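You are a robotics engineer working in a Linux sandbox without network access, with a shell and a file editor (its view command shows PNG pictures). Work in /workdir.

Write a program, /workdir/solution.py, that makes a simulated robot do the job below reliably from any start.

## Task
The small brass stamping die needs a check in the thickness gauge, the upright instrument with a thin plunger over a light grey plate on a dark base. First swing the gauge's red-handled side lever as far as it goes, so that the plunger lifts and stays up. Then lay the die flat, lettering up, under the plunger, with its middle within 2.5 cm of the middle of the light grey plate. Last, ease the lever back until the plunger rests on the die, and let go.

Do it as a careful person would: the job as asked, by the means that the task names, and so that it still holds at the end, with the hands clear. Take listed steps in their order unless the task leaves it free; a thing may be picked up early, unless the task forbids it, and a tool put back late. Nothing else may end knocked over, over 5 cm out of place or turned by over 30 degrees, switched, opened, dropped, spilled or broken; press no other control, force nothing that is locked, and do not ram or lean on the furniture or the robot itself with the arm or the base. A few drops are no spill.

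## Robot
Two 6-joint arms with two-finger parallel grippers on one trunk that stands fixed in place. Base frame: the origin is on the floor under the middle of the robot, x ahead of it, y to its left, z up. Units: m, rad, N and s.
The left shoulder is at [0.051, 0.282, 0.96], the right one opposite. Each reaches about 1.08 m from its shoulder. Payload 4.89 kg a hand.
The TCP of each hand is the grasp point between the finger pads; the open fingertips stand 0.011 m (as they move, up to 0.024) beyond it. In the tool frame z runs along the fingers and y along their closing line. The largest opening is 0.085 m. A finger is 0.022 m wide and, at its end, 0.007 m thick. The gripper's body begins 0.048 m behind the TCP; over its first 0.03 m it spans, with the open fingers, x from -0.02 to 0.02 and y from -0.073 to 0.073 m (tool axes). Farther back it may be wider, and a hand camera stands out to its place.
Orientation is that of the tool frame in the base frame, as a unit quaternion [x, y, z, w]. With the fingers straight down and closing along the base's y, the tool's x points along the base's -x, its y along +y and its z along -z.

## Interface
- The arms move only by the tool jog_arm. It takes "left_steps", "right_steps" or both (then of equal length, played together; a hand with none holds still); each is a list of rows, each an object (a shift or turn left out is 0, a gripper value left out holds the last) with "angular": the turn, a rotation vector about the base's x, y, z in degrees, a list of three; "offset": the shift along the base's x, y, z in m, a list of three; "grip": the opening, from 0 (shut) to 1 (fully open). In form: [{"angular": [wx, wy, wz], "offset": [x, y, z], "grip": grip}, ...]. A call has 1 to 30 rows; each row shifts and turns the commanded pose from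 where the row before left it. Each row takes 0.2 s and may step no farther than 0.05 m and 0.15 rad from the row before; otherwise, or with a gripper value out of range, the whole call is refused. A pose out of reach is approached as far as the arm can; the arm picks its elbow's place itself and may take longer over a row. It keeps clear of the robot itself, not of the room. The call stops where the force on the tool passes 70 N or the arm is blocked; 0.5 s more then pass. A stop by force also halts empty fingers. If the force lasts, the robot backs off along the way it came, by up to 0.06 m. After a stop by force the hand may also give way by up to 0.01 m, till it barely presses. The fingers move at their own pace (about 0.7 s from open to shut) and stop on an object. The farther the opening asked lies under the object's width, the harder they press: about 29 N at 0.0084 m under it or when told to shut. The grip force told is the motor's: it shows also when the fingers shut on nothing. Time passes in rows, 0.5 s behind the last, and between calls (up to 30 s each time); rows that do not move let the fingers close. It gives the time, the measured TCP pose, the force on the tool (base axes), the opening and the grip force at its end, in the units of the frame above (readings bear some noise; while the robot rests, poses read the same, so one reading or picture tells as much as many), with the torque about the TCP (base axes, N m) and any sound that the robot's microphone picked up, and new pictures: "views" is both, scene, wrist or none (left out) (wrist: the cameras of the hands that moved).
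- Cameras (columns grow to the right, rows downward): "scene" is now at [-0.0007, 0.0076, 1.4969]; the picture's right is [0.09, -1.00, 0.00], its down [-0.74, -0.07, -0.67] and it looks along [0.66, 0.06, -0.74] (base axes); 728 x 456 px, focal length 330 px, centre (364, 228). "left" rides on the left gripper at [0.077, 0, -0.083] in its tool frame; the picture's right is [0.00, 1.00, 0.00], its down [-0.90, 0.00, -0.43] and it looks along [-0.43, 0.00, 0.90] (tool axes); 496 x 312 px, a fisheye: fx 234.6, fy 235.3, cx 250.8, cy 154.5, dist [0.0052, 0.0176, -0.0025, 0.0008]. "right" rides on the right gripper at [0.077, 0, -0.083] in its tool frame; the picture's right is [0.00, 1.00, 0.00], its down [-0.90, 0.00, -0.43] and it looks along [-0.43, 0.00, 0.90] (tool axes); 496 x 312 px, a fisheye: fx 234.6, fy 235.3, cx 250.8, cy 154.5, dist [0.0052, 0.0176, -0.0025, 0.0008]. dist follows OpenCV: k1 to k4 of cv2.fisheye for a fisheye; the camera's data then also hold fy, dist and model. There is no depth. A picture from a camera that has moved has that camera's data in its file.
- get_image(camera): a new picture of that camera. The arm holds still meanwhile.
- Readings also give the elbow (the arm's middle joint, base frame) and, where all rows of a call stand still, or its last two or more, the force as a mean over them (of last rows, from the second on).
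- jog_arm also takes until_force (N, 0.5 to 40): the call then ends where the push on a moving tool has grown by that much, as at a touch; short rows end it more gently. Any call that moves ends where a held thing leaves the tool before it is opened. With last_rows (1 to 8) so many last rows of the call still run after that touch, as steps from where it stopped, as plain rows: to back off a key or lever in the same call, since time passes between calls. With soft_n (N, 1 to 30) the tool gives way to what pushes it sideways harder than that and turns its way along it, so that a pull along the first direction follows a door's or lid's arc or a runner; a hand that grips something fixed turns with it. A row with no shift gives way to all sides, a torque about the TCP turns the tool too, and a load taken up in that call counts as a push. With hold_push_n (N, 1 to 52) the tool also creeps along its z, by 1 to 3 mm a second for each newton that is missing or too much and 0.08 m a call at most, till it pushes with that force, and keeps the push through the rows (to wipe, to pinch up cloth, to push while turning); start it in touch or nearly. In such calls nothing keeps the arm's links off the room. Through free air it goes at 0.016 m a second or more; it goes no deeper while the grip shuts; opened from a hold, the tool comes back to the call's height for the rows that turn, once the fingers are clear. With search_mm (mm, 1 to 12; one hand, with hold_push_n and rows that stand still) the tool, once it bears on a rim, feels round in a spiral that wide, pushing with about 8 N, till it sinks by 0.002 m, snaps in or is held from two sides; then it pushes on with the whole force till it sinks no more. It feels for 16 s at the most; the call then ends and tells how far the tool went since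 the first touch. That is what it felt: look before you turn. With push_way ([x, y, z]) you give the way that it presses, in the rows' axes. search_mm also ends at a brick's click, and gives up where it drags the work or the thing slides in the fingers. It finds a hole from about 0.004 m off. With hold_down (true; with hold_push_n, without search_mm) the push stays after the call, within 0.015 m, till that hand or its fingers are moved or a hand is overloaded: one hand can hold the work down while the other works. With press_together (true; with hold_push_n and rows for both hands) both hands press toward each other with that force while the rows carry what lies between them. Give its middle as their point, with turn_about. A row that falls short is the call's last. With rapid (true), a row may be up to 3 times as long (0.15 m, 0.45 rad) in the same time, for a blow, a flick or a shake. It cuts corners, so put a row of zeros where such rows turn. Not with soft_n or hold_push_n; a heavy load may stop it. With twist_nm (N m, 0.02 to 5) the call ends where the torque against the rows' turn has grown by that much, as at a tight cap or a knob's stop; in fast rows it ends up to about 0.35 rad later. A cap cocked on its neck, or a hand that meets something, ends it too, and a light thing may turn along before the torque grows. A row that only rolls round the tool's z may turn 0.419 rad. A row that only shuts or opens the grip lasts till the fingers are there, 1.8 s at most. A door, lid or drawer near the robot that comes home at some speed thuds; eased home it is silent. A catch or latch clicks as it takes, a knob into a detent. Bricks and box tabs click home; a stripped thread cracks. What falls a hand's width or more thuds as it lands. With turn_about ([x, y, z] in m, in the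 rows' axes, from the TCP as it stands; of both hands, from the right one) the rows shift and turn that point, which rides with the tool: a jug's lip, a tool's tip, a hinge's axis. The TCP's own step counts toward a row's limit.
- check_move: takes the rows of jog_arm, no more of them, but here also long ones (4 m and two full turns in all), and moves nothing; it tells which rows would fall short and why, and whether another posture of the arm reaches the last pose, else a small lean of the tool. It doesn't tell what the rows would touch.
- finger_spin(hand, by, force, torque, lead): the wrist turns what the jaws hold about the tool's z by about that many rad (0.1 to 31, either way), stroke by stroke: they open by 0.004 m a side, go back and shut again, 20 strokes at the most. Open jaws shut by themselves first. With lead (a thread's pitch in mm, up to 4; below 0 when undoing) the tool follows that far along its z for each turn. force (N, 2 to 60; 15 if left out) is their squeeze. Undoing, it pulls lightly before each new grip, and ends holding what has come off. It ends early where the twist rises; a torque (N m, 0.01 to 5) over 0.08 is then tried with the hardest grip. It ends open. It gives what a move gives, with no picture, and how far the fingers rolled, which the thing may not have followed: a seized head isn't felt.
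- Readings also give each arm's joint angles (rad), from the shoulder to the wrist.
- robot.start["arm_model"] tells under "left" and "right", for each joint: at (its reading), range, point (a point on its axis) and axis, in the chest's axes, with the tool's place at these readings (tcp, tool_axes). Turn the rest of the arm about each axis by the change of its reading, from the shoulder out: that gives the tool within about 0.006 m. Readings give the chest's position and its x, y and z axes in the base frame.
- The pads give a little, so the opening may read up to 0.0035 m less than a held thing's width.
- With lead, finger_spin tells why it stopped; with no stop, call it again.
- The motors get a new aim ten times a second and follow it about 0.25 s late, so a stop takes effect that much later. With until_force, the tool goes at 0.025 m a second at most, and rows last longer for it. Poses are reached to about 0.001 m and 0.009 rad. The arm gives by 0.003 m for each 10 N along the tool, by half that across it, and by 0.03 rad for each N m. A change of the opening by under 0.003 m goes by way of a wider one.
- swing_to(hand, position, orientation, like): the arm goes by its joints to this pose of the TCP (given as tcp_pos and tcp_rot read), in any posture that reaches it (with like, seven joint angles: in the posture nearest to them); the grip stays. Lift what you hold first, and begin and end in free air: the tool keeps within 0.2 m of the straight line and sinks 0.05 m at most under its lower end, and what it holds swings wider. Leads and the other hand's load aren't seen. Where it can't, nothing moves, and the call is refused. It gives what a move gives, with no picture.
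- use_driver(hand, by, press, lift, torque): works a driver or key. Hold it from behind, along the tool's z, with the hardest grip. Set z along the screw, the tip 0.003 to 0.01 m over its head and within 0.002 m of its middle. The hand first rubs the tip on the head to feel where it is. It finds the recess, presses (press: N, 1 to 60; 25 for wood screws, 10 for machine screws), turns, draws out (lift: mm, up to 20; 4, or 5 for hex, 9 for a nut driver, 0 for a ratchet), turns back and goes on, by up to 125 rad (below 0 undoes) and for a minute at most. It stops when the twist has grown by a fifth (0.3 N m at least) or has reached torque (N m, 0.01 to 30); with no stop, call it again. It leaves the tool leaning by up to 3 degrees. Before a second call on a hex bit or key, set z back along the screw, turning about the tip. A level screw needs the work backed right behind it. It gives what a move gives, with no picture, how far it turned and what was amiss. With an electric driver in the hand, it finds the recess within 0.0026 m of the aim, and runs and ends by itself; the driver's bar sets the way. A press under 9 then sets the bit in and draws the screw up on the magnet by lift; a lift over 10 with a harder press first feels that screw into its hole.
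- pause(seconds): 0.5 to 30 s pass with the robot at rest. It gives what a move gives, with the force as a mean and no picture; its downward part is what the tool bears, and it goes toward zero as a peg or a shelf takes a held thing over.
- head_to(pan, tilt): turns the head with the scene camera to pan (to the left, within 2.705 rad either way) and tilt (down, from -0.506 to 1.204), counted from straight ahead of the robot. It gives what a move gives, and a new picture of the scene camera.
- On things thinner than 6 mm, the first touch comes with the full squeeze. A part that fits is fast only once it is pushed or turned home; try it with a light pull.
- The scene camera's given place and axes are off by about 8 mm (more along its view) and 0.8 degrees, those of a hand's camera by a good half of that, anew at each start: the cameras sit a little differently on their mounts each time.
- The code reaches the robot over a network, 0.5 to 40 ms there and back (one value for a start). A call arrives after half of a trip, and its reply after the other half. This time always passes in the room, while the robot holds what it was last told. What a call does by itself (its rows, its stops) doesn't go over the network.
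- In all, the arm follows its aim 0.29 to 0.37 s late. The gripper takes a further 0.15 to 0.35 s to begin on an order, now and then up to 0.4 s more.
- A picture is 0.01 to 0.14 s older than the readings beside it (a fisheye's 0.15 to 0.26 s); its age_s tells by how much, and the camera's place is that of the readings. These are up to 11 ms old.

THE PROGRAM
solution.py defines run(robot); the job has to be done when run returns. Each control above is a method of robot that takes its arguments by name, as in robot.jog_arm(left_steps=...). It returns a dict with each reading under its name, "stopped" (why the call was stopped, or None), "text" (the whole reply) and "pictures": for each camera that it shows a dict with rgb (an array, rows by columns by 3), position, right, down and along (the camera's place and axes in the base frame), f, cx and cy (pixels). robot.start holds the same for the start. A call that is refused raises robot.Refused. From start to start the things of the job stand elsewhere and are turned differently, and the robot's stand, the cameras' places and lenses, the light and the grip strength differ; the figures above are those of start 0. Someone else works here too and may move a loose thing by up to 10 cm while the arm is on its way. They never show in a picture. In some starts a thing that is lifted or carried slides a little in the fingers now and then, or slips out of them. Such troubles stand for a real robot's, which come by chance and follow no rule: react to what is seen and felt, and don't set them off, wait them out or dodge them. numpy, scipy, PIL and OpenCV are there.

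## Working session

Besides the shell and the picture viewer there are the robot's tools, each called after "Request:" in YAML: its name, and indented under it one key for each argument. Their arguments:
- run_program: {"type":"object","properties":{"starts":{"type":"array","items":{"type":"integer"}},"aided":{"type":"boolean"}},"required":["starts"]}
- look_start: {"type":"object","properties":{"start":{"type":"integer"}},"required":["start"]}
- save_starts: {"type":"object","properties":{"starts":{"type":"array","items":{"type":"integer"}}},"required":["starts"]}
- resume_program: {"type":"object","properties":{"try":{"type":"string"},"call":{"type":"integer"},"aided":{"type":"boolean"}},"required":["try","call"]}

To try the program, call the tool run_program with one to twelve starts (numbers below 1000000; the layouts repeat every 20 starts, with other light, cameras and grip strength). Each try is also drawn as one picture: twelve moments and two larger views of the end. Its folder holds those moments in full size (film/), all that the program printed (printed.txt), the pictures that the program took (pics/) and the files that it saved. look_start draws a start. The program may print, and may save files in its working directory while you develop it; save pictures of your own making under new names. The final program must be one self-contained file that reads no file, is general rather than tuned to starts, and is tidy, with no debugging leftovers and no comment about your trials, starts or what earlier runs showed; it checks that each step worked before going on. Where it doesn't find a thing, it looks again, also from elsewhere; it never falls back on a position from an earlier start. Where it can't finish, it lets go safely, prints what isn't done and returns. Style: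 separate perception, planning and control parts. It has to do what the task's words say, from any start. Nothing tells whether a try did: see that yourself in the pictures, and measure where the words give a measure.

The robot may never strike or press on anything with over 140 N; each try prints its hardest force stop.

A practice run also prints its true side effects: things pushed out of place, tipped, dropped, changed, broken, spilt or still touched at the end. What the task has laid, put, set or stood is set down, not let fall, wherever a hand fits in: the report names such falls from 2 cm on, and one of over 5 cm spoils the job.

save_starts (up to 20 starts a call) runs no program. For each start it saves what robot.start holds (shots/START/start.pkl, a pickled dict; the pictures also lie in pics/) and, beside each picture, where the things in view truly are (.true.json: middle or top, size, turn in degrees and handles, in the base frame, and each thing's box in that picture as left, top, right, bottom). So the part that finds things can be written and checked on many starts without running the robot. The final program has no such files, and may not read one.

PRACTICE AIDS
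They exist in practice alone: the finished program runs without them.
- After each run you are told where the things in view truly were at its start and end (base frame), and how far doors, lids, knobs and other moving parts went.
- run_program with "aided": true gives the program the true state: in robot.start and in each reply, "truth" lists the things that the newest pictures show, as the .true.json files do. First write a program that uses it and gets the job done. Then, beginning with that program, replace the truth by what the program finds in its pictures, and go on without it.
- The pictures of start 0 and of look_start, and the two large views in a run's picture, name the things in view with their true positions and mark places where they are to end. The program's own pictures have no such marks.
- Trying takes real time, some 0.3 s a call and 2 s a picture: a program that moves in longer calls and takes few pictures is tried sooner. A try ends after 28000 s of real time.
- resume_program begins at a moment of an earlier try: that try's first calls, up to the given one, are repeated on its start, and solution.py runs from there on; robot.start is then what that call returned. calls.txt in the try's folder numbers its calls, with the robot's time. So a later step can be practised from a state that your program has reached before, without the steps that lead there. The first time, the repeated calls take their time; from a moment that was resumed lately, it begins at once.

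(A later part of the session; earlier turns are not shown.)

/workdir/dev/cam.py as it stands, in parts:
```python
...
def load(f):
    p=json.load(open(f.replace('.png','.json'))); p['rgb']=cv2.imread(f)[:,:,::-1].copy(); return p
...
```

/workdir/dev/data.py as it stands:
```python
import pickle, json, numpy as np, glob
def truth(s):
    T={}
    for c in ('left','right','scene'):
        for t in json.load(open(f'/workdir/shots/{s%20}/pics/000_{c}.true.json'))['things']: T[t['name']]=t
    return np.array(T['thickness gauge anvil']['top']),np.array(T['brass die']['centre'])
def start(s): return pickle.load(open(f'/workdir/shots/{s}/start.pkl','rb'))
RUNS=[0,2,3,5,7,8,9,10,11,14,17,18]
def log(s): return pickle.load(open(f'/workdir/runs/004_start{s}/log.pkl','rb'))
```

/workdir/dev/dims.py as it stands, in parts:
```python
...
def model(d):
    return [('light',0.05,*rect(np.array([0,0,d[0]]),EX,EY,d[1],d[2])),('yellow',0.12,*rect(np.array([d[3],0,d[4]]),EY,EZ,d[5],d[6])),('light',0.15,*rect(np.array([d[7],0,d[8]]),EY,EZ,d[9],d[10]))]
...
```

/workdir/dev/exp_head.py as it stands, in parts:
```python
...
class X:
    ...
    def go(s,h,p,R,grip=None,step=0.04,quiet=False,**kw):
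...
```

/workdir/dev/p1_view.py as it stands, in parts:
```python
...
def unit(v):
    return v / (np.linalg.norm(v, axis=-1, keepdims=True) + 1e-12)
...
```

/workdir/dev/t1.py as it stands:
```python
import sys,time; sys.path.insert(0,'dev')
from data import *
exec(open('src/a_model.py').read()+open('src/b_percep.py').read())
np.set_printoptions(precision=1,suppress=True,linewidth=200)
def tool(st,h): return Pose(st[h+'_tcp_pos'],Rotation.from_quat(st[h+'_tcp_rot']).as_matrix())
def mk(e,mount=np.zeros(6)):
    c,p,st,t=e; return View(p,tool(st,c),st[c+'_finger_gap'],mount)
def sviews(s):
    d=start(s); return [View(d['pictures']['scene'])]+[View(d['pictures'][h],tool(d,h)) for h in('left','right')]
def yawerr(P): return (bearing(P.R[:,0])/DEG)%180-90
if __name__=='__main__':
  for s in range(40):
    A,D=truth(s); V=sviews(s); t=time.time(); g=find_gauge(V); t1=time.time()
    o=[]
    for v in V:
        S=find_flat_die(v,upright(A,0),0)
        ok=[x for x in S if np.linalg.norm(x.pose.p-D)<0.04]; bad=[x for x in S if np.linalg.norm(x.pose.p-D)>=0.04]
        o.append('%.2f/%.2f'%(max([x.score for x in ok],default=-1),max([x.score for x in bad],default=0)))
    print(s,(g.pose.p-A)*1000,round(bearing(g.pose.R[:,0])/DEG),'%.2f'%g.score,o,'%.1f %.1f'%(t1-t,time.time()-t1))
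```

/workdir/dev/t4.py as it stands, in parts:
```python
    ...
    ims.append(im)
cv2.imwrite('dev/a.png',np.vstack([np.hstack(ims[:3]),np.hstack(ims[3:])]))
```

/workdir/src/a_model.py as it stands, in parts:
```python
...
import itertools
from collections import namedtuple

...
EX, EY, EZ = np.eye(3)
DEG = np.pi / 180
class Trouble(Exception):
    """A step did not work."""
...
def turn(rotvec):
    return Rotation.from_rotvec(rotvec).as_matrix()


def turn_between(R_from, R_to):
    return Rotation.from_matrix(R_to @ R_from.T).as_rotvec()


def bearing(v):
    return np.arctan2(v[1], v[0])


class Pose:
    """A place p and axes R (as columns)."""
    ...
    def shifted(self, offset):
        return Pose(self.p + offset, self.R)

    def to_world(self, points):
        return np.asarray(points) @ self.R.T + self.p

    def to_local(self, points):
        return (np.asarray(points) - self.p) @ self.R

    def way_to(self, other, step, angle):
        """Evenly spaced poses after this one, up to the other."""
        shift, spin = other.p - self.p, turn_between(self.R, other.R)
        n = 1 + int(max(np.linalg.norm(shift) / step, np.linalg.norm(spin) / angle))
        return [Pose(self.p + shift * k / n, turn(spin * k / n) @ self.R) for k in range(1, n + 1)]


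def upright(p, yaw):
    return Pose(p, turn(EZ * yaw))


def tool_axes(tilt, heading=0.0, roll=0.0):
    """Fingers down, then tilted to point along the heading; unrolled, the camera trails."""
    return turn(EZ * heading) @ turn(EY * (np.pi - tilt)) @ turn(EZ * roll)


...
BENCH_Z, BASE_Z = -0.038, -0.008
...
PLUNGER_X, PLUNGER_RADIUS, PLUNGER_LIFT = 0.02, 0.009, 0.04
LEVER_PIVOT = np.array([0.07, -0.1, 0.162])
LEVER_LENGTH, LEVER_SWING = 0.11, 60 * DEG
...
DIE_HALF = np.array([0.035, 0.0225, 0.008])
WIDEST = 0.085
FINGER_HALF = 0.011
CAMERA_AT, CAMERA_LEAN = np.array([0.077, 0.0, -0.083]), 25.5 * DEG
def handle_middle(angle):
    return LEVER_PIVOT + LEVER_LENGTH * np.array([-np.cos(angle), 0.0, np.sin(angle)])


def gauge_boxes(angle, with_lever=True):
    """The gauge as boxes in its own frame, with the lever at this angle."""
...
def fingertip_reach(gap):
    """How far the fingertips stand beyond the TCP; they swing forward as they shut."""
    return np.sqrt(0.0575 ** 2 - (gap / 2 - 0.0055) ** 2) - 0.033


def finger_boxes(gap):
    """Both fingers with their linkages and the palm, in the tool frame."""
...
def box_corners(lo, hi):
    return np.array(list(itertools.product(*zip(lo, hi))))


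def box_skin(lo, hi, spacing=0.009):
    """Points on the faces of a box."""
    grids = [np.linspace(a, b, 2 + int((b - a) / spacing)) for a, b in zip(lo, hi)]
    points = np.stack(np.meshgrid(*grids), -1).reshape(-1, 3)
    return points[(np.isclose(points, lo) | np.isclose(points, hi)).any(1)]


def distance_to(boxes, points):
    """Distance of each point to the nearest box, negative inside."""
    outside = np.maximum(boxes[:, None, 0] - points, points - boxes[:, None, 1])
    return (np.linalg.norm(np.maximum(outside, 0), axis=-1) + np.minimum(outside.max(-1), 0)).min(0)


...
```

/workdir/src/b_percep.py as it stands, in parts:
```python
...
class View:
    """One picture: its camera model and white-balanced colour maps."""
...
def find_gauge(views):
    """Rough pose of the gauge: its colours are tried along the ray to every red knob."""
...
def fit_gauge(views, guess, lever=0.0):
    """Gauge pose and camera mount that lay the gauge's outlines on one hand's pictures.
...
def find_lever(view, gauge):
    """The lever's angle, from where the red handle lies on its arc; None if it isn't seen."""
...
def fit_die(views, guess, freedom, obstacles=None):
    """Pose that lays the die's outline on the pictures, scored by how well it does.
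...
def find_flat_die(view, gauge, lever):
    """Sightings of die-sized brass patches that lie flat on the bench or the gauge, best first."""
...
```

```bash
cd /workdir; cat > src/c_plan.py <<'EOF'
# =============================================================================
# Planning
# =============================================================================

ROW_STEP, ROW_TURN = 0.04, 0.13
FREE_SLACK = 0.012
FLOOR_GAP = 0.002
CARRY_HEIGHT = 0.01
LAYING_TILT = 50 * DEG
LINK_RADIUS = 0.085

# A way to hold the die: the tool's pose in the die's frame, and the die's size between the fingers.
Grasp = namedtuple("Grasp", "tool width heading")
# A move of the die: the grasp, the opening to come with, and the tool's poses before and at the grasp.
Pick = namedtuple("Pick", "grasp opening hover seat")


class Chain:
    """An arm's kinematics, to tell where its links go."""

    def __init__(self, model, chest):
        self.rest, self.limits = np.array(model["at"]), np.array(model["range"]).T
        self.points, self.axes = chest.to_world(model["point"]), np.array(model["axis"]) @ chest.R.T
        self.tool = chest @ Pose(model["tcp"], np.array(model["tool_axes"]).T)

    def forward(self, joints):
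        """The tool's pose, and each joint's point and axis."""
        moved, points, axes = Pose(np.zeros(3)), [], []
        for point, axis, R in zip(self.points, self.axes, turn(self.axes * (joints - self.rest)[:, None])):
            points.append(moved.to_world(point))
            axes.append(moved.R @ axis)
            moved = moved @ Pose(point - R @ point, R)
        return moved @ self.tool, np.array(points), np.array(axes)

    def solve(self, pose, joints):
        """Joint angles near the given ones that reach the pose, or None."""
        for _ in range(12):
            tool, points, axes = self.forward(joints)
            miss = np.concatenate([pose.p - tool.p, turn_between(tool.R, pose.R)])
            if np.linalg.norm(miss) < 2e-3:
                return joints
            J = np.hstack([np.cross(axes, tool.p - points), axes]).T
            change = J.T @ np.linalg.solve(J @ J.T + 1e-4 * np.eye(6), miss)
            joints = np.clip(joints + np.clip(change, -0.15, 0.15), *self.limits)
        return None

    def links(self, joints):
        """Points along the middle of the arm, from the shoulder to the wrist."""
        tool, points, _ = self.forward(joints)
        nodes = [*points[1:-1], points[-1] - 0.1 * tool.R[:, 2]]
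        return np.concatenate([np.linspace(a, b, 6) for a, b in zip(nodes, nodes[1:])])


def housing_points():
    """Points on the hand behind the fingers: its round body, the box on it and the camera."""
    round_ = np.linspace(0, 2 * np.pi, 20, endpoint=False)
    body = [(r * np.cos(a), r * np.sin(a), z) for a in round_
            for r, z in ((0.037, -0.1), (0.038, -0.12), (0.038, -0.14), (0.043, -0.16), (0.043, -0.19))]
    camera = Pose(CAMERA_AT, turn(-EY * CAMERA_LEAN)).to_world(box_skin((-0.012, -0.013, -0.032), (0.011, 0.013, 0.0)))
    return np.concatenate([body, camera, box_skin((-0.053, -0.018, -0.123), (-0.03, 0.018, -0.081), 0.006)])


HOUSING = housing_points()


@lru_cache
def finger_points(gap):
    return np.concatenate([box_skin(lo, hi, 0.012) for lo, hi in finger_boxes(gap)])


def path_through(poses, step=ROW_STEP, angle=ROW_TURN):
    """Short steps from the first pose through all the others."""
    return [pose for a, b in zip(poses, poses[1:]) for pose in a.way_to(b, step, angle)]


def grasp_of(heading, tilt):
    """Fingertips at the die's middle and just over its underside, coming along the heading."""
    width = 2 * (DIE_HALF[1] if abs(np.cos(heading)) > 0.5 else DIE_HALF[0])
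    R = tool_axes(tilt, heading)
    tips = EZ * (FLOOR_GAP + FINGER_HALF * np.sin(tilt) - DIE_HALF[2])
    return Grasp(Pose(tips - fingertip_reach(width) * R[:, 2], R), width, heading)


class Planner:
    """Poses and paths for one arm round a gauge whose pose is known."""

    def __init__(self, chain, gauge):
        self.chain, self.gauge, self.lever = chain, gauge, 0.0

    def at(self, x, y, z, tilt=0, heading=0, roll=0):
        """A tool pose given in the gauge's frame, with angles in degrees."""
        return self.gauge @ Pose((x, y, z), tool_axes(tilt * DEG, heading * DEG, roll * DEG))

    def hub(self):
        """The free place in front of the gauge from which every other one is reached."""
        return self.at(-0.2, -0.03, 0.28, tilt=15)

    def slack(self, pose, joints, gap):
        """Room left between the arm and the gauge or bench, less the margin of each part."""
        boxes, rooms = gauge_boxes(self.lever), []
        for points, margin in ((pose.to_world(finger_points(round(gap, 3))), 0.0),
                               (pose.to_world(HOUSING), 0.003), (self.chain.links(joints), LINK_RADIUS)):
            points = self.gauge.to_local(points)
            rooms.append(min(distance_to(boxes, points).min(), points[:, 2].min() - BENCH_Z) - margin)
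        return min(rooms)

    def trace(self, joints, path, gap, least=0.0):
        """The joint angles at the path's end; None if it is out of reach or too tight on the way."""
        for pose in path:
            joints = self.chain.solve(pose, joints)
            if joints is None or self.slack(pose, joints, gap) < least:
                return None
        return joints

    def routes(self, start, joints, goal, gap):
        """Free paths from the start to the goal, simplest first, each with the joint angles at its end."""
        def raised(pose):
            return pose.shifted(EZ * max(0.0, self.gauge.p[2] + 0.16 - pose.p[2]))

        def drawn_back(pose):
            return pose.shifted(-0.08 * self.gauge.R[:, 0])

        least = min(FREE_SLACK, self.slack(start, joints, gap) - 0.001)
        for vias in ([], [raised(start), raised(goal)], [raised(start), self.hub(), raised(goal)],
                     [drawn_back(start), raised(drawn_back(start)), self.hub(), raised(goal)]):
            path = path_through([start, *vias, goal])
            end = self.trace(joints, path, gap, least)
            if end is not None:
                yield path, end

    def on_handle(self, angle, roll):
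        """The tool pose that has the lever's handle between the fingers."""
        return self.at(*handle_middle(angle) - 0.003 * EY, tilt=60, roll=roll)

    def handle_arc(self, first, last, roll, step):
        count = 1 + int(abs(last - first) / step)
        return [self.on_handle(angle, roll) for angle in np.linspace(first, last, count + 1)[1:]]

    def handle_angle(self, pose):
        x, _, z = self.gauge.to_local(pose.p) - LEVER_PIVOT
        return np.arctan2(z, -x)

    def lookouts(self, point):
        """Tool poses from which the hand's camera looks down on a point."""
        for tilt, back, up in ((0, 0.03, 0.2), (20, 0.1, 0.17), (30, 0.16, 0.15), (15, 0.2, 0.28)):
            yield Pose(point - back * self.gauge.R[:, 0] + up * EZ, self.gauge.R @ tool_axes(tilt * DEG))

    def under_plunger(self, grasp):
        """Where the die is to lie when it is brought in from the front with this grasp."""
        half_along = DIE_HALF[0] + DIE_HALF[1] - grasp.width / 2
        ahead = max(0.0, PLUNGER_X + PLUNGER_RADIUS - half_along)
        return self.gauge @ upright((ahead, 0, DIE_HALF[2]), -grasp.heading)

    def way_in(self, grasp):
        """Tool poses from the front of the plate to where the die is just over its place."""
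        seat, ahead = self.under_plunger(grasp) @ grasp.tool, self.gauge.R[:, 0]
        return [seat.shifted(up * EZ - back * ahead)
                for back, up in ((0.09, CARRY_HEIGHT), (0.014, CARRY_HEIGHT), (0.0, 0.004))]

    def carry(self, pick, target):
        """The low path of the held die from where it is picked up to a tool pose."""
        level = Pose(pick.seat.p, turn(EZ * self.yaw_between(pick.seat, target)).T @ target.R)
        lifted = level.shifted(EZ * max(target.p[2] - level.p[2], CARRY_HEIGHT))
        return [pick.seat, pick.seat.shifted(EZ * CARRY_HEIGHT), lifted, target]

    @staticmethod
    def yaw_between(a, b):
        return (bearing(b.R[:, 1]) - bearing(a.R[:, 1]) + np.pi) % (2 * np.pi) - np.pi

    def picks(self, die, tilts):
        """Ways to take the die, those first that keep the wrist in the free room before the gauge."""
        def awkwardness(grasp):
            x, y, _ = self.gauge.to_local((die @ grasp.tool).to_world(-0.24 * EZ))
            return abs(y) + 2 * max(0.0, x + 0.18) + 4 * grasp.width

        for tilt in tilts:
            for grasp in sorted((grasp_of(k * 90 * DEG, tilt) for k in range(4)), key=awkwardness):
                seat = die @ grasp.tool
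                for opening in sorted({WIDEST, min(WIDEST, grasp.width + 0.016)}, reverse=True):
                    yield Pick(grasp, opening, seat.shifted(0.015 * EZ - 0.055 * seat.R[:, 2]), seat)

    def plans(self, start, joints, picks, onward):
        """Those picks that the arm can do, with the path to each; onward(pick) gives the poses after it."""
        for pick in picks:
            for path, at_hover in itertools.islice(self.routes(start, joints, pick.hover, pick.opening), 1):
                at_seat = self.trace(at_hover, path_through([pick.hover, pick.seat], 0.015), pick.opening)
                if at_seat is not None and self.trace(at_seat, path_through(onward(pick), 0.02), pick.grasp.width) is not None:
                    yield pick, path
EOF
sed -i 's/^from collections import namedtuple/from collections import namedtuple\nfrom functools import lru_cache/' src/a_model.py
cat > dev/t5.py <<'EOF'
exec(open('dev/t1.py').read().split("if __name__")[0]+open('src/c_plan.py').read())
print(HOUSING[100:-1][HOUSING[100:-1,0]>0][:,[0,2]].min(0)*1000)
print(Pose(CAMERA_AT, turn(-EY * CAMERA_LEAN)).to_world(box_corners((-0.012, 0, -0.032), (0.011, 0, 0.0)))[[0,1,4,5]]*1000)
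for s in range(20):
    A,D=truth(s); d=start(s)
    ch=Chain(d['arm_model']['left'],Pose(d['chest position'],np.array(d['chest axes']).T))
    P=Planner(ch,upright(A,0)); P.lever=LEVER_SWING
    q=np.array(d['left_joint angles']); t0=tool(d,'left'); t=time.time()
    path,q=next(P.routes(t0,q,P.hub(),WIDEST))
    for lk in P.lookouts(D):
        r=next(P.routes(P.hub(),q,lk,WIDEST),None)
        if r: break
    q=r[1]
    die=upright(D,np.pi/2)
    def onward(p):
        w=P.way_in(p.grasp); return P.carry(p,w[0])+w[1:]
    o=[]
    for pick,path in P.plans(lk,q,P.picks(die,[LAYING_TILT]),onward):
        o.append((round(bearing(pick.seat.R[:,2])/DEG),round(pick.opening*1000),len(path)))
    print(s,np.round((D-A)*100)[:2],o,'%.1f'%(time.time()-t))
EOF
python dev/t5.py
```

```text
[  66.2 -117. ]
[[  79.9    0.  -117. ]
 [  66.2    0.   -88.2]
 [ 100.7    0.  -107.1]
 [  86.9    0.   -78.3]]
0 [-34.  13.] [(90, 85, 14), (90, 61, 14), (-90, 85, 14), (-90, 61, 14)] 2.6
1 [-23. -13.] [(-90, 85, 14), (-90, 61, 14), (0, 85, 7), (90, 85, 14), (90, 61, 14)] 2.0
2 [-15.  -1.] [(0, 85, 7), (-90, 85, 14), (90, 85, 14)] 1.5
3 [-18.   1.] [(0, 85, 7), (90, 85, 14), (90, 61, 14), (-90, 85, 14), (-90, 61, 14)] 2.1
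4 [-17.   6.] [(0, 85, 7), (90, 85, 14), (90, 61, 14), (-90, 85, 14), (-90, 61, 14)] 1.7
5 [-32. -13.] [(-90, 85, 14), (-90, 61, 14), (0, 85, 7), (90, 85, 14), (90, 61, 14)] 1.7
6 [-22.   6.] [(90, 85, 14), (90, 61, 14), (0, 85, 7), (-90, 85, 14), (-90, 61, 14)] 1.6
7 [-18.  18.] [(90, 85, 14), (90, 61, 14), (0, 85, 7), (-90, 85, 14), (-90, 61, 14)] 1.9
8 [-31.   8.] [(90, 85, 14), (90, 61, 14)] 2.0
9 [-16.  16.] [(90, 85, 14), (90, 61, 14), (0, 85, 7), (-90, 85, 14), (-90, 61, 14)] 2.1
10 [-14.  -3.] [(0, 85, 7)] 0.8
11 [-36. -12.] [(-90, 85, 14), (-90, 61, 14), (90, 85, 14), (90, 61, 14)] 2.0
12 [-34.  -1.] [(0, 85, 7), (-90, 85, 14), (-90, 61, 14), (90, 85, 14), (90, 61, 14)] 2.0
13 [-22.  10.] [(90, 85, 14), (90, 61, 14), (0, 85, 7), (-90, 85, 14), (-90, 61, 14)] 2.1
14 [-15. -13.] [(0, 85, 7), (90, 85, 14), (90, 61, 14)] 1.7
15 [-21.   5.] [(90, 85, 14), (90, 61, 14), (0, 85, 7), (-90, 85, 14), (-90, 61, 14)] 2.1
16 [-24.  -8.] [(-90, 85, 14), (-90, 61, 14), (0, 85, 7), (90, 85, 14), (90, 61, 14)] 1.9
17 [-21. -22.] [(-90, 85, 14), (-90, 61, 14), (0, 85, 7), (90, 85, 14), (90, 61, 14)] 2.1
18 [-19. -19.] [(-90, 85, 14), (-90, 61, 14), (0, 85, 7), (90, 85, 14), (90, 61, 14)] 2.0
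19 [-28.  -4.] [(0, 85, 7), (-90, 85, 14), (-90, 61, 14), (90, 85, 14), (90, 61, 14)] 2.3
```

```bash
cd /workdir; cat > src/d_control.py <<'EOF'
# =============================================================================
# Control
# =============================================================================

MOST_ROWS = 30
STILL = [{"offset": [0.0, 0.0, 0.0]}]


class Hand:
    """One arm's moves and senses."""

    def __init__(self, robot, side, readings):
        self.robot, self.side, self.readings = robot, side, readings
        self.mount = np.zeros(6)

    def _read(self, name):
        return np.array(self.readings[f"{self.side}_{name}"], float)

    @property
    def pose(self):
        return Pose(self._read("tcp_pos"), Rotation.from_quat(self._read("tcp_rot")).as_matrix())

    @property
    def joints(self):
        return self._read("joint angles")

    @property
    def gap(self):
        return float(self._read("finger_gap"))

    def chain(self):
        start = self.robot.start
        return Chain(start["arm_model"][self.side], Pose(start["chest position"], np.array(start["chest axes"]).T))

    def _rows(self, path):
        return [{"offset": (b.p - a.p).tolist(), "angular": (turn_between(a.R, b.R) / DEG).tolist()}
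                for a, b in zip([self.pose, *path], path)]

    def _jog(self, rows, **options):
        """Run the rows; tells why they were stopped, or None."""
        for first in range(0, len(rows), MOST_ROWS):
            reply = self.robot.jog_arm(**{f"{self.side}_steps": rows[first:first + MOST_ROWS]}, **options)
            self.readings.update(reply)
            if reply["stopped"]:
                return reply["stopped"]
        return None

    def can_follow(self, path):
        """Ask the robot whether the path is in reach and clear of its own body."""
        stride = 1 + len(path) // (MOST_ROWS - 1)
        reply = self.robot.check_move(**{f"{self.side}_steps": self._rows(path[::-stride][::-1])})
        return "fall short" not in reply["text"]

    def follow(self, poses, guard=None, step=ROW_STEP):
        """Go through the poses; anything that stops the hand on the way is trouble."""
        options = {"until_force": guard} if guard else {}
        stopped = self._jog(self._rows(path_through([self.pose, *poses], step)) + 2 * STILL, **options)
        if stopped:
            raise Trouble(f"the {self.side} hand was stopped: {stopped}")
        if np.linalg.norm(self.pose.p - poses[-1].p) > 0.015:
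            raise Trouble(f"the {self.side} hand fell short of its aim")

    def trim(self, pose):
        """Take up what the arm has left of a move."""
        if np.linalg.norm(self.pose.p - pose.p) > 0.001 or np.linalg.norm(turn_between(self.pose.R, pose.R)) > 0.008:
            self.follow([pose])

    def feel(self, poses, force, step):
        """Go through the poses until the push has grown by this force; tells whether it did."""
        return self._jog(self._rows(path_through([self.pose, *poses], step)), until_force=force) is not None

    def set_gap(self, gap):
        self._jog([{"grip": float(np.clip(gap / WIDEST, 0, 1))}] + 2 * STILL)

    def look(self):
        self._jog(2 * STILL)
        picture = self.robot.get_image(camera=self.side)["pictures"][self.side]
        return View(picture, self.pose, self.gap, self.mount)

    def start_view(self):
        return View(self.robot.start["pictures"][self.side], self.pose, self.gap)


def head_view(robot, pan, tilt):
    return View(robot.head_to(pan=pan, tilt=tilt)["pictures"]["scene"])

EOF
cat > src/e_job.py <<'EOF'
# =============================================================================
# The job
# =============================================================================

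HEAD_LOOKS = [(0.0, 0.8), (0.6, 0.8), (-0.6, 0.8), (0.0, 0.45), (0.0, 1.1), (1.2, 0.7), (-1.2, 0.7)]
PARKING = np.array([0.33, 0.45, 1.25])
CAGE_GAP, LOOSE_GAP = 0.0255, 0.052
GUARD, TOUCH = 8.0, 3.0
LEVER_UP = 55 * DEG
LEVER_ON_DIE = LEVER_SWING * 2 * DIE_HALF[2] / PLUNGER_LIFT


class Job:
    def __init__(self, robot):
        self.robot = robot
        readings = dict(robot.start)
        self.hands = [Hand(robot, side, readings) for side in ("left", "right")]
        self.hand = self.planner = self.die = None
        self.views = [View(robot.start["pictures"]["scene"])] + [hand.start_view() for hand in self.hands]

    # ---- getting about

    def try_travel(self, goal):
        hand = self.hand
        for path, _ in self.planner.routes(hand.pose, hand.joints, goal, hand.gap):
            if hand.can_follow(path):
                hand.follow(path)
                return True
        return False

    def travel(self, goal):
        if not self.try_travel(goal):
            raise Trouble("there is no free way for the arm")

    def park(self, hand):
        hand.follow([Pose(PARKING * (1, 1 if hand.side == "left" else -1, 1), tool_axes(0.0))])

    # ---- the gauge

    def spot_gauge(self):
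        sighting = find_gauge(self.views)
        if sighting.score < 0.65:
            for hand in self.hands:
                self.park(hand)
            self.views = [hand.look() for hand in self.hands]
        for pan, tilt in HEAD_LOOKS:
            if sighting.score >= 0.65:
                return sighting.pose
            sighting = find_gauge([head_view(self.robot, pan, tilt)])
        raise Trouble("the gauge was not found")

    def measure_gauge(self):
        """Find the gauge, then measure it and the hand's camera from three close views."""
        rough = self.spot_gauge()
        self.hand, idle = self.hands if rough.p[1] > 0 else self.hands[::-1]
        self.park(idle)
        planner = self.planner = Planner(self.hand.chain(), rough)
        for attempt in range(3):
            self.travel(planner.hub().shifted(0.03 * attempt * (EZ - EX)))
            views = [self.hand.look()]
            sighting = find_gauge(views)
            if sighting.score < 0.65:
                continue
            planner.gauge = sighting.pose
            for side, roll in ((0.0, 90), (-0.02, -90)):
                self.travel(planner.at(-0.2, side, 0.2, tilt=45, roll=roll))
                views.append(self.hand.look())
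            sighting, mount = fit_gauge(views, find_gauge(views).pose)
            if sighting.score > 0.75:
                planner.gauge, self.hand.mount = sighting.pose, mount
                self.views += views
                self.read_lever(views[-1])
                return
        raise Trouble("the gauge could not be measured")

    # ---- the lever

    def read_lever(self, view):
        angle = find_lever(view, self.planner.gauge)
        if angle is None:
            self.travel(self.planner.hub())
            angle = find_lever(self.hand.look(), self.planner.gauge)
        if angle is None:
            raise Trouble("the lever's handle was not seen")
        self.planner.lever = float(np.clip(angle, 0, LEVER_SWING))
        return angle

    def cage_handle(self):
        """Put the fingers loosely above and below the handle; gives the hand's roll."""
        hand, planner = self.hand, self.planner
        hand.set_gap(LOOSE_GAP)
        for roll in (-90, 90):
            seat = planner.on_handle(planner.lever, roll)
            if self.try_travel(seat.shifted(-0.08 * seat.R[:, 2])):
                hand.follow([seat], GUARD)
                hand.trim(seat)
                hand.set_gap(CAGE_GAP)
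                return roll
        raise Trouble("the lever is out of reach")

    def leave_handle(self):
        """Let the handle go and draw back; gives the lever's angle as it is then seen."""
        hand = self.hand
        hand.set_gap(LOOSE_GAP)
        hand.follow([hand.pose.shifted(-0.09 * hand.pose.R[:, 2])], step=0.02)
        return self.read_lever(hand.look())

    def raise_lever(self):
        hand, planner = self.hand, self.planner
        for _ in range(3):
            roll = self.cage_handle()
            near_stop = max(planner.lever, LEVER_SWING - 6 * DEG)
            hand.follow(planner.handle_arc(planner.lever, near_stop, roll, 3 * DEG), GUARD)
            at_stop = hand.feel(planner.handle_arc(near_stop, LEVER_SWING + 7 * DEG, roll, DEG), TOUCH, 0.001)
            hand.follow([planner.on_handle(min(planner.handle_angle(hand.pose) - 2 * DEG, LEVER_SWING), roll)])
            if self.leave_handle() > LEVER_UP and at_stop:
                return
        raise Trouble("the lever does not stay up")

    def lower_lever(self):
        """Ease the lever back until it is borne; tells whether it then stands as it does on the die."""
        hand, planner = self.hand, self.planner
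        roll = self.cage_handle()
        near_die = LEVER_ON_DIE + 5 * DEG
        hand.follow(planner.handle_arc(planner.lever, near_die, roll, 2 * DEG), GUARD)
        hand.feel(planner.handle_arc(near_die, -3 * DEG, roll, DEG), TOUCH, 0.001)
        hand.follow([planner.on_handle(planner.handle_angle(hand.pose) + 2 * DEG, roll)])
        return abs(self.leave_handle() - LEVER_ON_DIE) < 5 * DEG

    # ---- the die

    def sight_die(self, view):
        sightings = find_flat_die(view, self.planner.gauge, self.planner.lever)
        return sightings[0] if sightings else Sighting(None, 0.0)

    def survey(self):
        """Views of the whole bench: the ones at hand first, then new ones."""
        while self.views:
            yield self.views.pop()
        for x, y in ((-0.2, -0.03), (-0.3, 0.15), (-0.3, -0.15), (-0.1, -0.28), (-0.1, 0.25)):
            if self.try_travel(self.planner.at(x, y, 0.28)):
                yield self.hand.look()
        for pan, tilt in HEAD_LOOKS:
            yield head_view(self.robot, pan, tilt)

    def look_closely(self, point):
        """The die's pose if a close look shows it at or near the point, else None."""
        for lookout in self.planner.lookouts(point):
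            if self.try_travel(lookout):
                sighting = self.sight_die(self.hand.look())
                if sighting.score > 0.45:
                    return sighting.pose
        return None

    def locate_die(self):
        self.hand.set_gap(WIDEST)
        die = self.die and self.look_closely(self.die.p)
        views = self.survey()
        while die is None:
            view = next(views, None)
            if view is None:
                raise Trouble("the die was not found")
            sighting = self.sight_die(view)
            if sighting.score > 0.4:
                die = self.look_closely(sighting.pose.p)
        self.die = die

    def die_in_place(self):
        gauge = self.planner.gauge
        plunger = self.die.to_local(gauge.to_world((PLUNGER_X, 0, 0)))
        return (np.linalg.norm(gauge.to_local(self.die.p)[:2]) < 0.018
                and (np.abs(plunger[:2]) < DIE_HALF[:2] - 0.004).all())

    def choose_pick(self):
        hand, planner = self.hand, self.planner

        def onward(pick):
            way_in = planner.way_in(pick.grasp)
            return planner.carry(pick, way_in[0]) + way_in[1:]

        for pick, path in planner.plans(hand.pose, hand.joints, planner.picks(self.die, [LAYING_TILT]), onward):
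            if hand.can_follow(path + path_through([pick.hover, *onward(pick)])):
                return pick, path
        raise Trouble("the die cannot be taken where it lies")

    def take_die(self, pick, path):
        hand, planner = self.hand, self.planner
        hand.set_gap(pick.opening)
        hand.follow(path)
        hand.trim(pick.hover)
        seen = fit_die([hand.look()], self.die, LYING_FLAT, (planner.gauge, gauge_boxes(planner.lever)[2:]))
        note("hover", seen.score, self.die.to_local(seen.pose.p))
        if seen.score < 0.3 or np.linalg.norm(seen.pose.p - self.die.p) > 0.007:
            raise Trouble("the die is no longer where it was seen")
        hand.follow([pick.seat.shifted(-0.03 * pick.seat.R[:, 2]), pick.seat], TOUCH + 1)
        hand.trim(pick.seat)
        hand.set_gap(0.0)
        hand.look()
        self.check_hold(pick.grasp)

    def check_hold(self, grasp):
        if abs(self.hand.gap - grasp.width) > 0.005:
            raise Trouble("the die is not between the fingers")

    def bring_die(self, pick):
        hand, planner = self.hand, self.planner
        way_in = planner.way_in(pick.grasp)
        hand.follow(planner.carry(pick, way_in[0])[1:], step=0.015)
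        hand.trim(way_in[0])
        hand.look()
        self.check_hold(pick.grasp)
        self.die = planner.under_plunger(pick.grasp)
        hand.follow(way_in[1:], TOUCH + 2)
        hand.trim(way_in[-1])
        self.check_hold(pick.grasp)
        if not hand.feel([way_in[-1].shifted(-0.01 * EZ)], TOUCH, 0.0007):
            raise Trouble("the plate was not felt under the die")
        hand.look()

    def let_go(self):
        hand = self.hand
        hand.set_gap(WIDEST)
        back = -unit(hand.pose.R[:, 2] * (1, 1, 0))
        hand.follow([hand.pose.shifted(0.08 * back + 0.045 * EZ)], step=0.015)

    def lay_die(self):
        for _ in range(8):
            self.locate_die()
            note("die", self.planner.gauge.to_local(self.die.p), bearing(self.die.R[:, 0]) / DEG)
            if self.die_in_place():
                return
            pick, path = self.choose_pick()
            note("pick", bearing(pick.seat.R[:, 2]) / DEG, pick.opening)
            try:
                self.take_die(pick, path)
                self.bring_die(pick)
            except Trouble as trouble:
                print(f"Trying again: {trouble}.")
            self.let_go()
        raise Trouble("the die could not be laid under the plunger")

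    def do(self):
        self.measure_gauge()
        self.raise_lever()
        self.lay_die()
        note("lowered", self.lower_lever(), self.planner.lever / DEG)
        self.travel(self.planner.hub())
        self.hand.look()


def run(robot):
    try:
        Job(robot).do()
    except Trouble as trouble:
        print(f"Not done: {trouble}.")
EOF
cat > dev/tail.py <<'EOF'


# ---- dev
import pickle as _pk
_LOG = []
def note(*a):
    print(*[np.round(x, 4) if isinstance(x, (float, np.ndarray)) else x for x in a])
_look, _jog, _run = Hand.look, Hand._jog, run
def _look2(self):
    self._jog(2 * STILL)
    r = self.robot.get_image(camera=self.side)
    _LOG.append((self.side, r["pictures"][self.side], {k: v for k, v in self.readings.items() if k not in ("pictures", "arm_model")}, r.get("truth"), self.mount))
    _TXT.append("LOOK %d" % (len(_LOG) - 1))
    return View(r["pictures"][self.side], self.pose, self.gap, self.mount)
_TXT = []
def _jog2(self, rows, **o):
    s = _jog(self, rows, **o)
    r = self.readings
    _TXT.append("%5.1f %s n=%d %s p=%s gap=%.4f F=%s mF=%s %s %s" % (r["t"], self.side[0], len(rows), o.get("until_force", ""), r[self.side + "_tcp_pos"], self.gap, r[self.side + "_wrist_force"], r.get(self.side + "_mean force"), s or "", [l for l in r["text"].split("\n") if "sound" in l or "hear" in l] or ""))
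    if s and not o: print("STOP", s)
    return s
Hand.look, Hand._jog = _look2, _jog2
_init = Job.__init__
_J = []
def _init2(self, robot):
    _init(self, robot); _J.append(self)
Job.__init__ = _init2
def run(robot):
    try:
        _run(robot)
    finally:
        g = _J[0].planner.gauge if _J and _J[0].planner else None
        _pk.dump((_LOG, g and (g.p, g.R)), open("log.pkl", "wb"))
        open("jog.txt", "w").write("\n".join(_TXT))
EOF
cat > dev/build.sh <<'EOF'
#!/bin/bash
cd /workdir
python - "$1" <<'PY'
import glob,sys
s="\n\n\n".join(open(f).read().strip("\n") for f in sorted(glob.glob("src/*.py")))+"\n"
if sys.argv[1]=="dev": s+=open("dev/tail.py").read()
else: s="".join(l for l in s.splitlines(True) if not l.strip().startswith("note("))
open("solution.py","w").write(s)
PY
python -c "import ast;ast.parse(open('solution.py').read())" && wc -l solution.py
EOF
chmod +x dev/build.sh; dev/build.sh dev
```

```text
1040 solution.py
```

Request:
run_program:
  starts: [1,2]
  aided: true

```text
start 1: the program ran to its end; ended at 192 s after 130 calls; force stops 0; side effects: none; picture: runs/006_start1/film.png
truly, at the start (base frame, m): thickness gauge lifting lever middle [0.7, 0.099, 1.0], turned to -0.0 degrees (shut 0.0, open 60.0); brass die middle [0.475, 0.053, 0.808], turned -90.0 degrees; thickness gauge anvil top [0.705, 0.18, 0.838], turned -90.0 degrees
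truly, at the end (base frame, m): thickness gauge lifting lever middle [0.737, 0.099, 1.064], turned to 59.2 degrees (shut 0.0, open 60.0); brass die middle [0.475, 0.053, 0.808], turned -90.0 degrees; thickness gauge anvil top [0.705, 0.18, 0.838], turned -90.0 degrees; thickness gauge power switch middle [0.677, 0.18, 0.99], turned to 0.0 degrees (shut 0.0, open 90.0); thickness gauge foot middle [0.725, 0.18, 0.932], slid to 0.0395 (shut 0.0, open 0.04); board coupon middle [0.449, -0.05, 0.801], turned -93.0 degrees; board coupon middle [0.549, -0.05, 0.801], turned -92.0 degrees; board coupon middle [0.649, -0.05, 0.801], turned -90.0 degrees; star bow middle [0.42, -0.436, 0.813], turned -123.0 degrees
truly, parts that move: thickness gauge lifting lever turns from 0 (shut) to 60 (open) degrees: -0 at the start, -0 to 60 on the way, 59.2 at the end; thickness gauge power switch turns from 0 (shut) to 90 (open) degrees: 0 at the start, 0 to 0 on the way, 0 at the end; thickness gauge foot slides from 0 (shut) to 40 (open) mm: -0 at the start, -0 to 40 on the way, 39.5 at the end; counting scale power switch turns from 0 (shut) to 90 (open) degrees: 0 at the start, 0 to 0 on the way, 0 at the end
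die [-0.226  -0.1286 -0.03  ] 89.9706
pick -90.0294 0.085
hover 0.1837 [-0.0009  0.003  -0.0001]
Trying again: the die is no longer where it was seen.
die [-0.2264 -0.1284 -0.03  ] 89.2588
pick -90.7414 0.085
hover 0.1935 [-0.0013  0.0023 -0.0001]
Trying again: the die is no longer where it was seen.
die [-0.2261 -0.1285 -0.03  ] 89.2454
pick -90.7547 0.085
hover 0.2044 [-0.0011  0.003  -0.0001]
Trying again: the die is no longer where it was seen.
die [-0.2256 -0.1286 -0.03  ] 89.5686
pick -90.4315 0.085
hover 0.1938 [-0.0009  0.0029 -0.0001]
Trying again: the die is no longer where it was seen.
die [-0.2257 -0.1284 -0.03  ] 89.707
pick -90.2932 0.085
hover 0.1848 [-0.0014  0.0035 -0.0001]
Trying again: the die is no longer where it was seen.
die [-0.2262 -0.1286 -0.03  ] 89.4805
pick -90.5196 0.085
hover 0.1849 [-0.0013  0.0027 -0.    ]
Trying again: the die is no longer where it was seen.
die [-0.226  -0.1285 -0.03  ] 89.5292
pick -90.4709 0.085
hover 0.1932 [-0.0013  0.0025 -0.0001]
Trying again: the die is no longer where it was seen.
die [-0.2259 -0.1283 -0.03  ] 90.3201
pick -89.68 0.085
hover 0.1746 [-0.0015  0.0032 -0.    ]
Trying again: the die is no longer where it was seen.
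Not done: the die could not be laid under the plunger.

start 2: the program ran to its end; ended at 178 s after 112 calls; force stops 0; side effects: none; picture: runs/006_start2/film.png
truly, at the start (base frame, m): thickness gauge lifting lever middle [0.75, 0.099, 1.0], turned to -0.0 degrees (shut 0.0, open 60.0); brass die middle [0.602, 0.166, 0.808], turned -90.0 degrees; thickness gauge anvil top [0.755, 0.18, 0.838], turned -90.0 degrees; thickness gauge power switch middle [0.727, 0.18, 0.99], turned to 0.0 degrees (shut 0.0, open 90.0); board coupon middle [0.455, -0.172, 0.801], turned -93.0 degrees
truly, at the end (base frame, m): thickness gauge lifting lever middle [0.757, 0.099, 1.03], turned to 23.7 degrees (shut 0.0, open 60.0); brass die middle [0.765, 0.179, 0.846], turned -91.0 degrees; thickness gauge anvil top [0.755, 0.18, 0.838], turned -90.0 degrees; thickness gauge power switch middle [0.727, 0.18, 0.99], turned to 0.0 degrees (shut 0.0, open 90.0); thickness gauge foot middle [0.775, 0.18, 0.909], slid to 0.0158 (shut 0.0, open 0.04)
truly, parts that move: thickness gauge lifting lever turns from 0 (shut) to 60 (open) degrees: -0 at the start, -0 to 60 on the way, 23.7 at the end; thickness gauge power switch turns from 0 (shut) to 90 (open) degrees: 0 at the start, 0 to 0 on the way, 0 at the end; thickness gauge foot slides from 0 (shut) to 40 (open) mm: -0 at the start, -0 to 40 on the way, 15.8 at the end; counting scale power switch turns from 0 (shut) to 90 (open) degrees: 0 at the start, 0 to 0 on the way, 0 at the end
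die [-0.1502 -0.0144 -0.03  ] 89.7022
pick -0.2978 0.085
hover 0.5114 [-0.0002 -0.0001 -0.0024]
die [ 0.0009 -0.0009  0.0079] 89.235
pick -0.7649 0.085
hover 0.4968 [-0.     -0.0069 -0.0025]
Trying again: the die is no longer where it was seen.
die [ 0.0013 -0.0008  0.0079] 90.5353
pick 0.5355 0.085
hover 0.4939 [-0.     -0.0057 -0.0023]
die [ 0.0065 -0.0006  0.0079] 87.9966
lowered True 23.75
```

```bash
cd /workdir; cut -c1-150 runs/006_start2/jog.txt | sed -n '12,200p' | awk '!/n=2  /' | head -90; ls runs/006_start2/pics | grep png | tr '\n' ' '; ls runs/006_start1/pics | grep png | head -8 | tr '\n' ' '
```

```text
 27.6 l n=5  p=[0.6449, 0.0755, 1.0397] gap=0.0522 F=[-0.5, 0.4, -0.1] mF=[0.91, -0.4, 0.77]  
 31.9 l n=4 8.0 p=[0.7141, 0.0773, 1.0014] gap=0.0522 F=[0.4, -0.1, -0.4] mF=[0.3, 0.09, -0.07]  
 33.1 l n=3  p=[0.7141, 0.076, 1.0004] gap=0.0522 F=[0.7, 0.4, -0.2] mF=[0.1, 0.17, 0.19]  
 35.0 l n=3  p=[0.7141, 0.076, 1.0004] gap=0.0253 F=[0.6, -0.6, 0.0] mF=[0.25, -0.2, -0.26]  
 40.2 l n=20 8.0 p=[0.7596, 0.0758, 1.089] gap=0.0253 F=[0.2, -0.1, 0.3] mF=[-0.12, -0.3, -0.11]  
 44.8 l n=26 3.0 p=[0.7736, 0.0762, 1.0969] gap=0.0256 F=[-1.1, 0.9, -1.5] mF=[-0.12, -0.3, -0.11] stopped in row 20 (left hand): the force on the too
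 46.0 l n=3  p=[0.769, 0.0762, 1.0959] gap=0.0252 F=[0.4, 0.3, -0.7] mF=[0.03, -0.05, -0.11]  
 47.7 l n=3  p=[0.7691, 0.0762, 1.0959] gap=0.0526 F=[0.7, 0.6, 0.7] mF=[-0.03, -0.03, 0.0]  
 49.7 l n=7  p=[0.6912, 0.0768, 1.1416] gap=0.0526 F=[-0.6, -0.2, 0.8] mF=[-0.6, 0.04, -0.37]  
LOOK 3
 52.6 l n=3  p=[0.6904, 0.0768, 1.1416] gap=0.0853 F=[0.0, -0.1, -0.5] mF=[0.06, -0.03, -0.22]  
 56.9 l n=17  p=[0.575, 0.1676, 0.9984] gap=0.0853 F=[-0.4, 0.7, -0.2] mF=[-0.23, 0.28, 0.02]  
LOOK 4
 59.6 l n=3  p=[0.5751, 0.1676, 0.9984] gap=0.0853 F=[-0.2, -0.5, -0.9] mF=[0.24, 0.15, -0.27]  
 62.1 l n=9  p=[0.5503, 0.1662, 0.8709] gap=0.0853 F=[0.5, -0.3, 0.3] mF=[-0.1, 0.1, 0.84]  
LOOK 5
 67.0 l n=4 4.0 p=[0.5911, 0.1651, 0.8204] gap=0.0853 F=[-0.1, 1.0, -0.7] mF=[0.22, -0.14, 0.1]  
 68.3 l n=3  p=[0.5919, 0.1653, 0.8214] gap=0.0853 F=[0.7, 0.3, -0.2] mF=[0.22, -0.05, -0.19]  
 70.8 l n=3  p=[0.5919, 0.1654, 0.8216] gap=0.0699 F=[-0.4, -0.4, 0.3] mF=[0.03, 0.02, 0.35]  
LOOK 6
 74.8 l n=11  p=[0.6604, 0.1799, 0.8683] gap=0.0699 F=[-1.0, 0.2, -4.3] mF=[0.16, -0.24, -4.05]  
 76.0 l n=3  p=[0.6578, 0.1791, 0.8694] gap=0.0699 F=[0.5, 0.4, -4.2] mF=[0.08, 0.06, -3.91]  
LOOK 7
 82.0 l n=5 5.0 p=[0.749, 0.18, 0.8639] gap=0.0699 F=[0.1, 0.6, -5.0] mF=[0.13, 0.13, -3.77]  
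 83.2 l n=3  p=[0.7485, 0.1798, 0.8629] gap=0.0699 F=[0.2, 0.5, -4.1] mF=[-0.07, 0.09, -4.03]  
 85.4 l n=15 3.0 p=[0.7485, 0.1785, 0.8596] gap=0.0699 F=[0.8, -0.1, -2.6] mF=[-0.07, 0.09, -4.03] stopped in row 8 (left hand): the force on the tool
LOOK 8
 88.2 l n=3  p=[0.7486, 0.1786, 0.8597] gap=0.0855 F=[-0.5, 1.0, 0.3] mF=[-0.05, -0.17, -0.75]  
 90.6 l n=9  p=[0.6684, 0.179, 0.9044] gap=0.0855 F=[0.1, -0.2, 0.8] mF=[-0.18, 0.0, -0.02]  
 91.9 l n=3  p=[0.6684, 0.179, 0.9043] gap=0.0855 F=[-0.1, 0.1, 0.5] mF=[0.25, -0.2, 0.13]  
 94.3 l n=7  p=[0.6613, 0.1802, 1.0163] gap=0.0855 F=[-0.4, 1.0, -0.4] mF=[-0.31, 0.31, -0.31]  
LOOK 9
 96.9 l n=3  p=[0.6613, 0.1802, 1.0162] gap=0.0855 F=[-0.9, 0.6, 0.5] mF=[-0.02, 0.04, -0.19]  
 99.0 l n=7  p=[0.7013, 0.1781, 0.9093] gap=0.0855 F=[0.4, -0.3, 0.2] mF=[0.16, 0.13, 0.39]  
LOOK 10
101.5 l n=3  p=[0.7012, 0.1781, 0.9094] gap=0.0855 F=[0.3, 0.0, 0.0] mF=[-0.17, -0.14, -0.1]  
103.9 l n=9  p=[0.6208, 0.1795, 0.9549] gap=0.0855 F=[0.4, -0.7, -0.1] mF=[-0.25, -0.11, -0.33]  
105.2 l n=3  p=[0.6209, 0.1795, 0.9548] gap=0.0855 F=[0.3, -0.1, 0.0] mF=[-0.08, -0.18, -0.14]  
107.6 l n=7  p=[0.6563, 0.1792, 1.0158] gap=0.0855 F=[-0.7, -0.2, -1.2] mF=[-0.34, -0.16, 0.1]  
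LOOK 11
110.3 l n=3  p=[0.6562, 0.1791, 1.0159] gap=0.0855 F=[0.1, 0.2, -0.2] mF=[-0.03, -0.15, -0.09]  
112.4 l n=7  p=[0.7005, 0.1772, 0.9095] gap=0.0855 F=[-0.4, -0.5, 0.0] mF=[0.18, -0.17, 0.73]  
113.7 l n=3  p=[0.7025, 0.1779, 0.9088] gap=0.0855 F=[0.2, 0.1, -0.1] mF=[-0.04, 0.08, 0.2]  
LOOK 12
118.6 l n=4 4.0 p=[0.7426, 0.1788, 0.8591] gap=0.0855 F=[0.4, -0.4, 0.6] mF=[-0.12, -0.19, -0.07]  
119.9 l n=3  p=[0.7438, 0.1777, 0.859] gap=0.0855 F=[0.1, 0.2, -0.7] mF=[-0.14, -0.12, -0.25]  
121.5 l n=3  p=[0.7438, 0.1778, 0.859] gap=0.0699 F=[-0.4, -0.2, 0.4] mF=[0.05, -0.15, 0.23]  
LOOK 13
125.3 l n=10  p=[0.659, 0.1795, 0.8679] gap=0.0699 F=[0.9, -0.3, -4.6] mF=[-0.46, -0.02, -4.28]  
126.6 l n=3  p=[0.6583, 0.1791, 0.869] gap=0.0699 F=[0.5, -0.7, -3.9] mF=[0.35, -0.16, -4.28]  
LOOK 14
132.5 l n=5 5.0 p=[0.7485, 0.1794, 0.8633] gap=0.0699 F=[-0.1, -0.1, -4.2] mF=[0.13, -0.41, -4.06]  
135.0 l n=15 3.0 p=[0.7487, 0.1792, 0.8592] gap=0.0699 F=[-0.5, -0.2, -2.6] mF=[0.13, -0.41, -4.06] stopped in row 10 (left hand): the force on the to
LOOK 15
137.8 l n=3  p=[0.7488, 0.1792, 0.8592] gap=0.0852 F=[0.5, 0.3, -0.3] mF=[-0.1, -0.02, -0.54]  
140.3 l n=9  p=[0.6689, 0.1797, 0.9043] gap=0.0852 F=[-0.5, -0.1, -0.7] mF=[-0.09, -0.15, 0.18]  
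141.5 l n=3  p=[0.6689, 0.1797, 0.9043] gap=0.0852 F=[0.0, -0.5, -0.7] mF=[0.1, 0.26, -0.25]  
143.9 l n=7  p=[0.6615, 0.1797, 1.0165] gap=0.0852 F=[0.9, 0.5, 0.2] mF=[-0.6, -0.03, -0.16]  
LOOK 16
147.0 l n=3  p=[0.6615, 0.1797, 1.0164] gap=0.0527 F=[-1.0, 0.2, -0.3] mF=[-0.03, -0.11, 0.1]  
151.0 l n=16  p=[0.6989, 0.0761, 1.1349] gap=0.0527 F=[0.2, 1.1, -0.2] mF=[0.42, 0.23, 0.84]  
155.3 l n=5 8.0 p=[0.77, 0.0763, 1.0951] gap=0.0527 F=[0.3, 0.3, 0.2] mF=[0.25, 0.04, 0.11]  
156.6 l n=3  p=[0.769, 0.0761, 1.0952] gap=0.0527 F=[0.5, 0.2, 0.4] mF=[-0.11, -0.18, 0.16]  
158.2 l n=3  p=[0.769, 0.0761, 1.0952] gap=0.0250 F=[0.8, -0.6, -0.3] mF=[0.08, 0.18, -0.16]  
162.5 l n=18 8.0 p=[0.7273, 0.0759, 1.0538] gap=0.0255 F=[0.1, -0.9, -0.4] mF=[-0.55, 0.04, -0.79]  
166.6 l n=65 3.0 p=[0.7227, 0.076, 1.0414] gap=0.0255 F=[1.2, -0.3, 1.4] mF=[-0.55, 0.04, -0.79] stopped in row 17 (left hand): the force on the tool 
167.8 l n=3  p=[0.7236, 0.0764, 1.0444] gap=0.0252 F=[-0.1, 0.3, -0.1] mF=[0.08, -0.2, 0.09]  
169.7 l n=3  p=[0.7236, 0.0764, 1.0444] gap=0.0525 F=[1.0, -0.2, 0.1] mF=[0.05, 0.02, 0.11]  
171.7 l n=7  p=[0.6455, 0.0775, 1.0907] gap=0.0525 F=[0.4, 0.1, 0.9] mF=[-0.2, -0.39, -0.08]  
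LOOK 17
176.9 l n=16  p=[0.555, 0.1503, 1.1195] gap=0.0525 F=[-0.7, 0.0, -0.2] mF=[-0.05, 0.08, -0.35]  
LOOK 18
000_left.png 000_right.png 000_scene.png 006_left.png 011_left.png 016_left.png 033_left.png 040_left.png 046_left.png 052_left.png 057_left.png 063_left.png 072_left.png 078_left.png 086_left.png 093_left.png 099_left.png 104_left.png 109_left.png 117_left.png 133_left.png 137_left.png 000_left.png 000_right.png 000_scene.png 006_left.png 011_left.png 016_left.png 034_left.png 040_left.png 
```

```bash
cd /workdir; cat > dev/show.py <<'EOF'
import sys,pickle,cv2,numpy as np
# show.py cols scale run:i,j,k ...
cols,sc=int(sys.argv[1]),float(sys.argv[2]); ims=[]
for a in sys.argv[3:]:
    r,ix=a.split(':'); L=pickle.load(open(f'runs/{r}/log.pkl','rb'))[0]
    for i in (range(len(L)) if ix=='all' else map(int,ix.split(','))):
        im=cv2.resize(L[i][1]['rgb'][...,::-1],None,fx=sc,fy=sc,interpolation=cv2.INTER_CUBIC if sc>1 else cv2.INTER_AREA).copy()
        cv2.putText(im,f'{r}:{i}',(5,14),0,0.45,(0,255,255),1); ims.append(im)
while len(ims)%cols: ims.append(0*ims[0])
cv2.imwrite('dev/a.png',np.vstack([np.hstack(ims[i:i+cols]) for i in range(0,len(ims),cols)]))
EOF
python dev/show.py 3 1.1 006_start2:5,6,7,8,9,15,-3,-2 006_start1:5
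```

```text
(no output)
```

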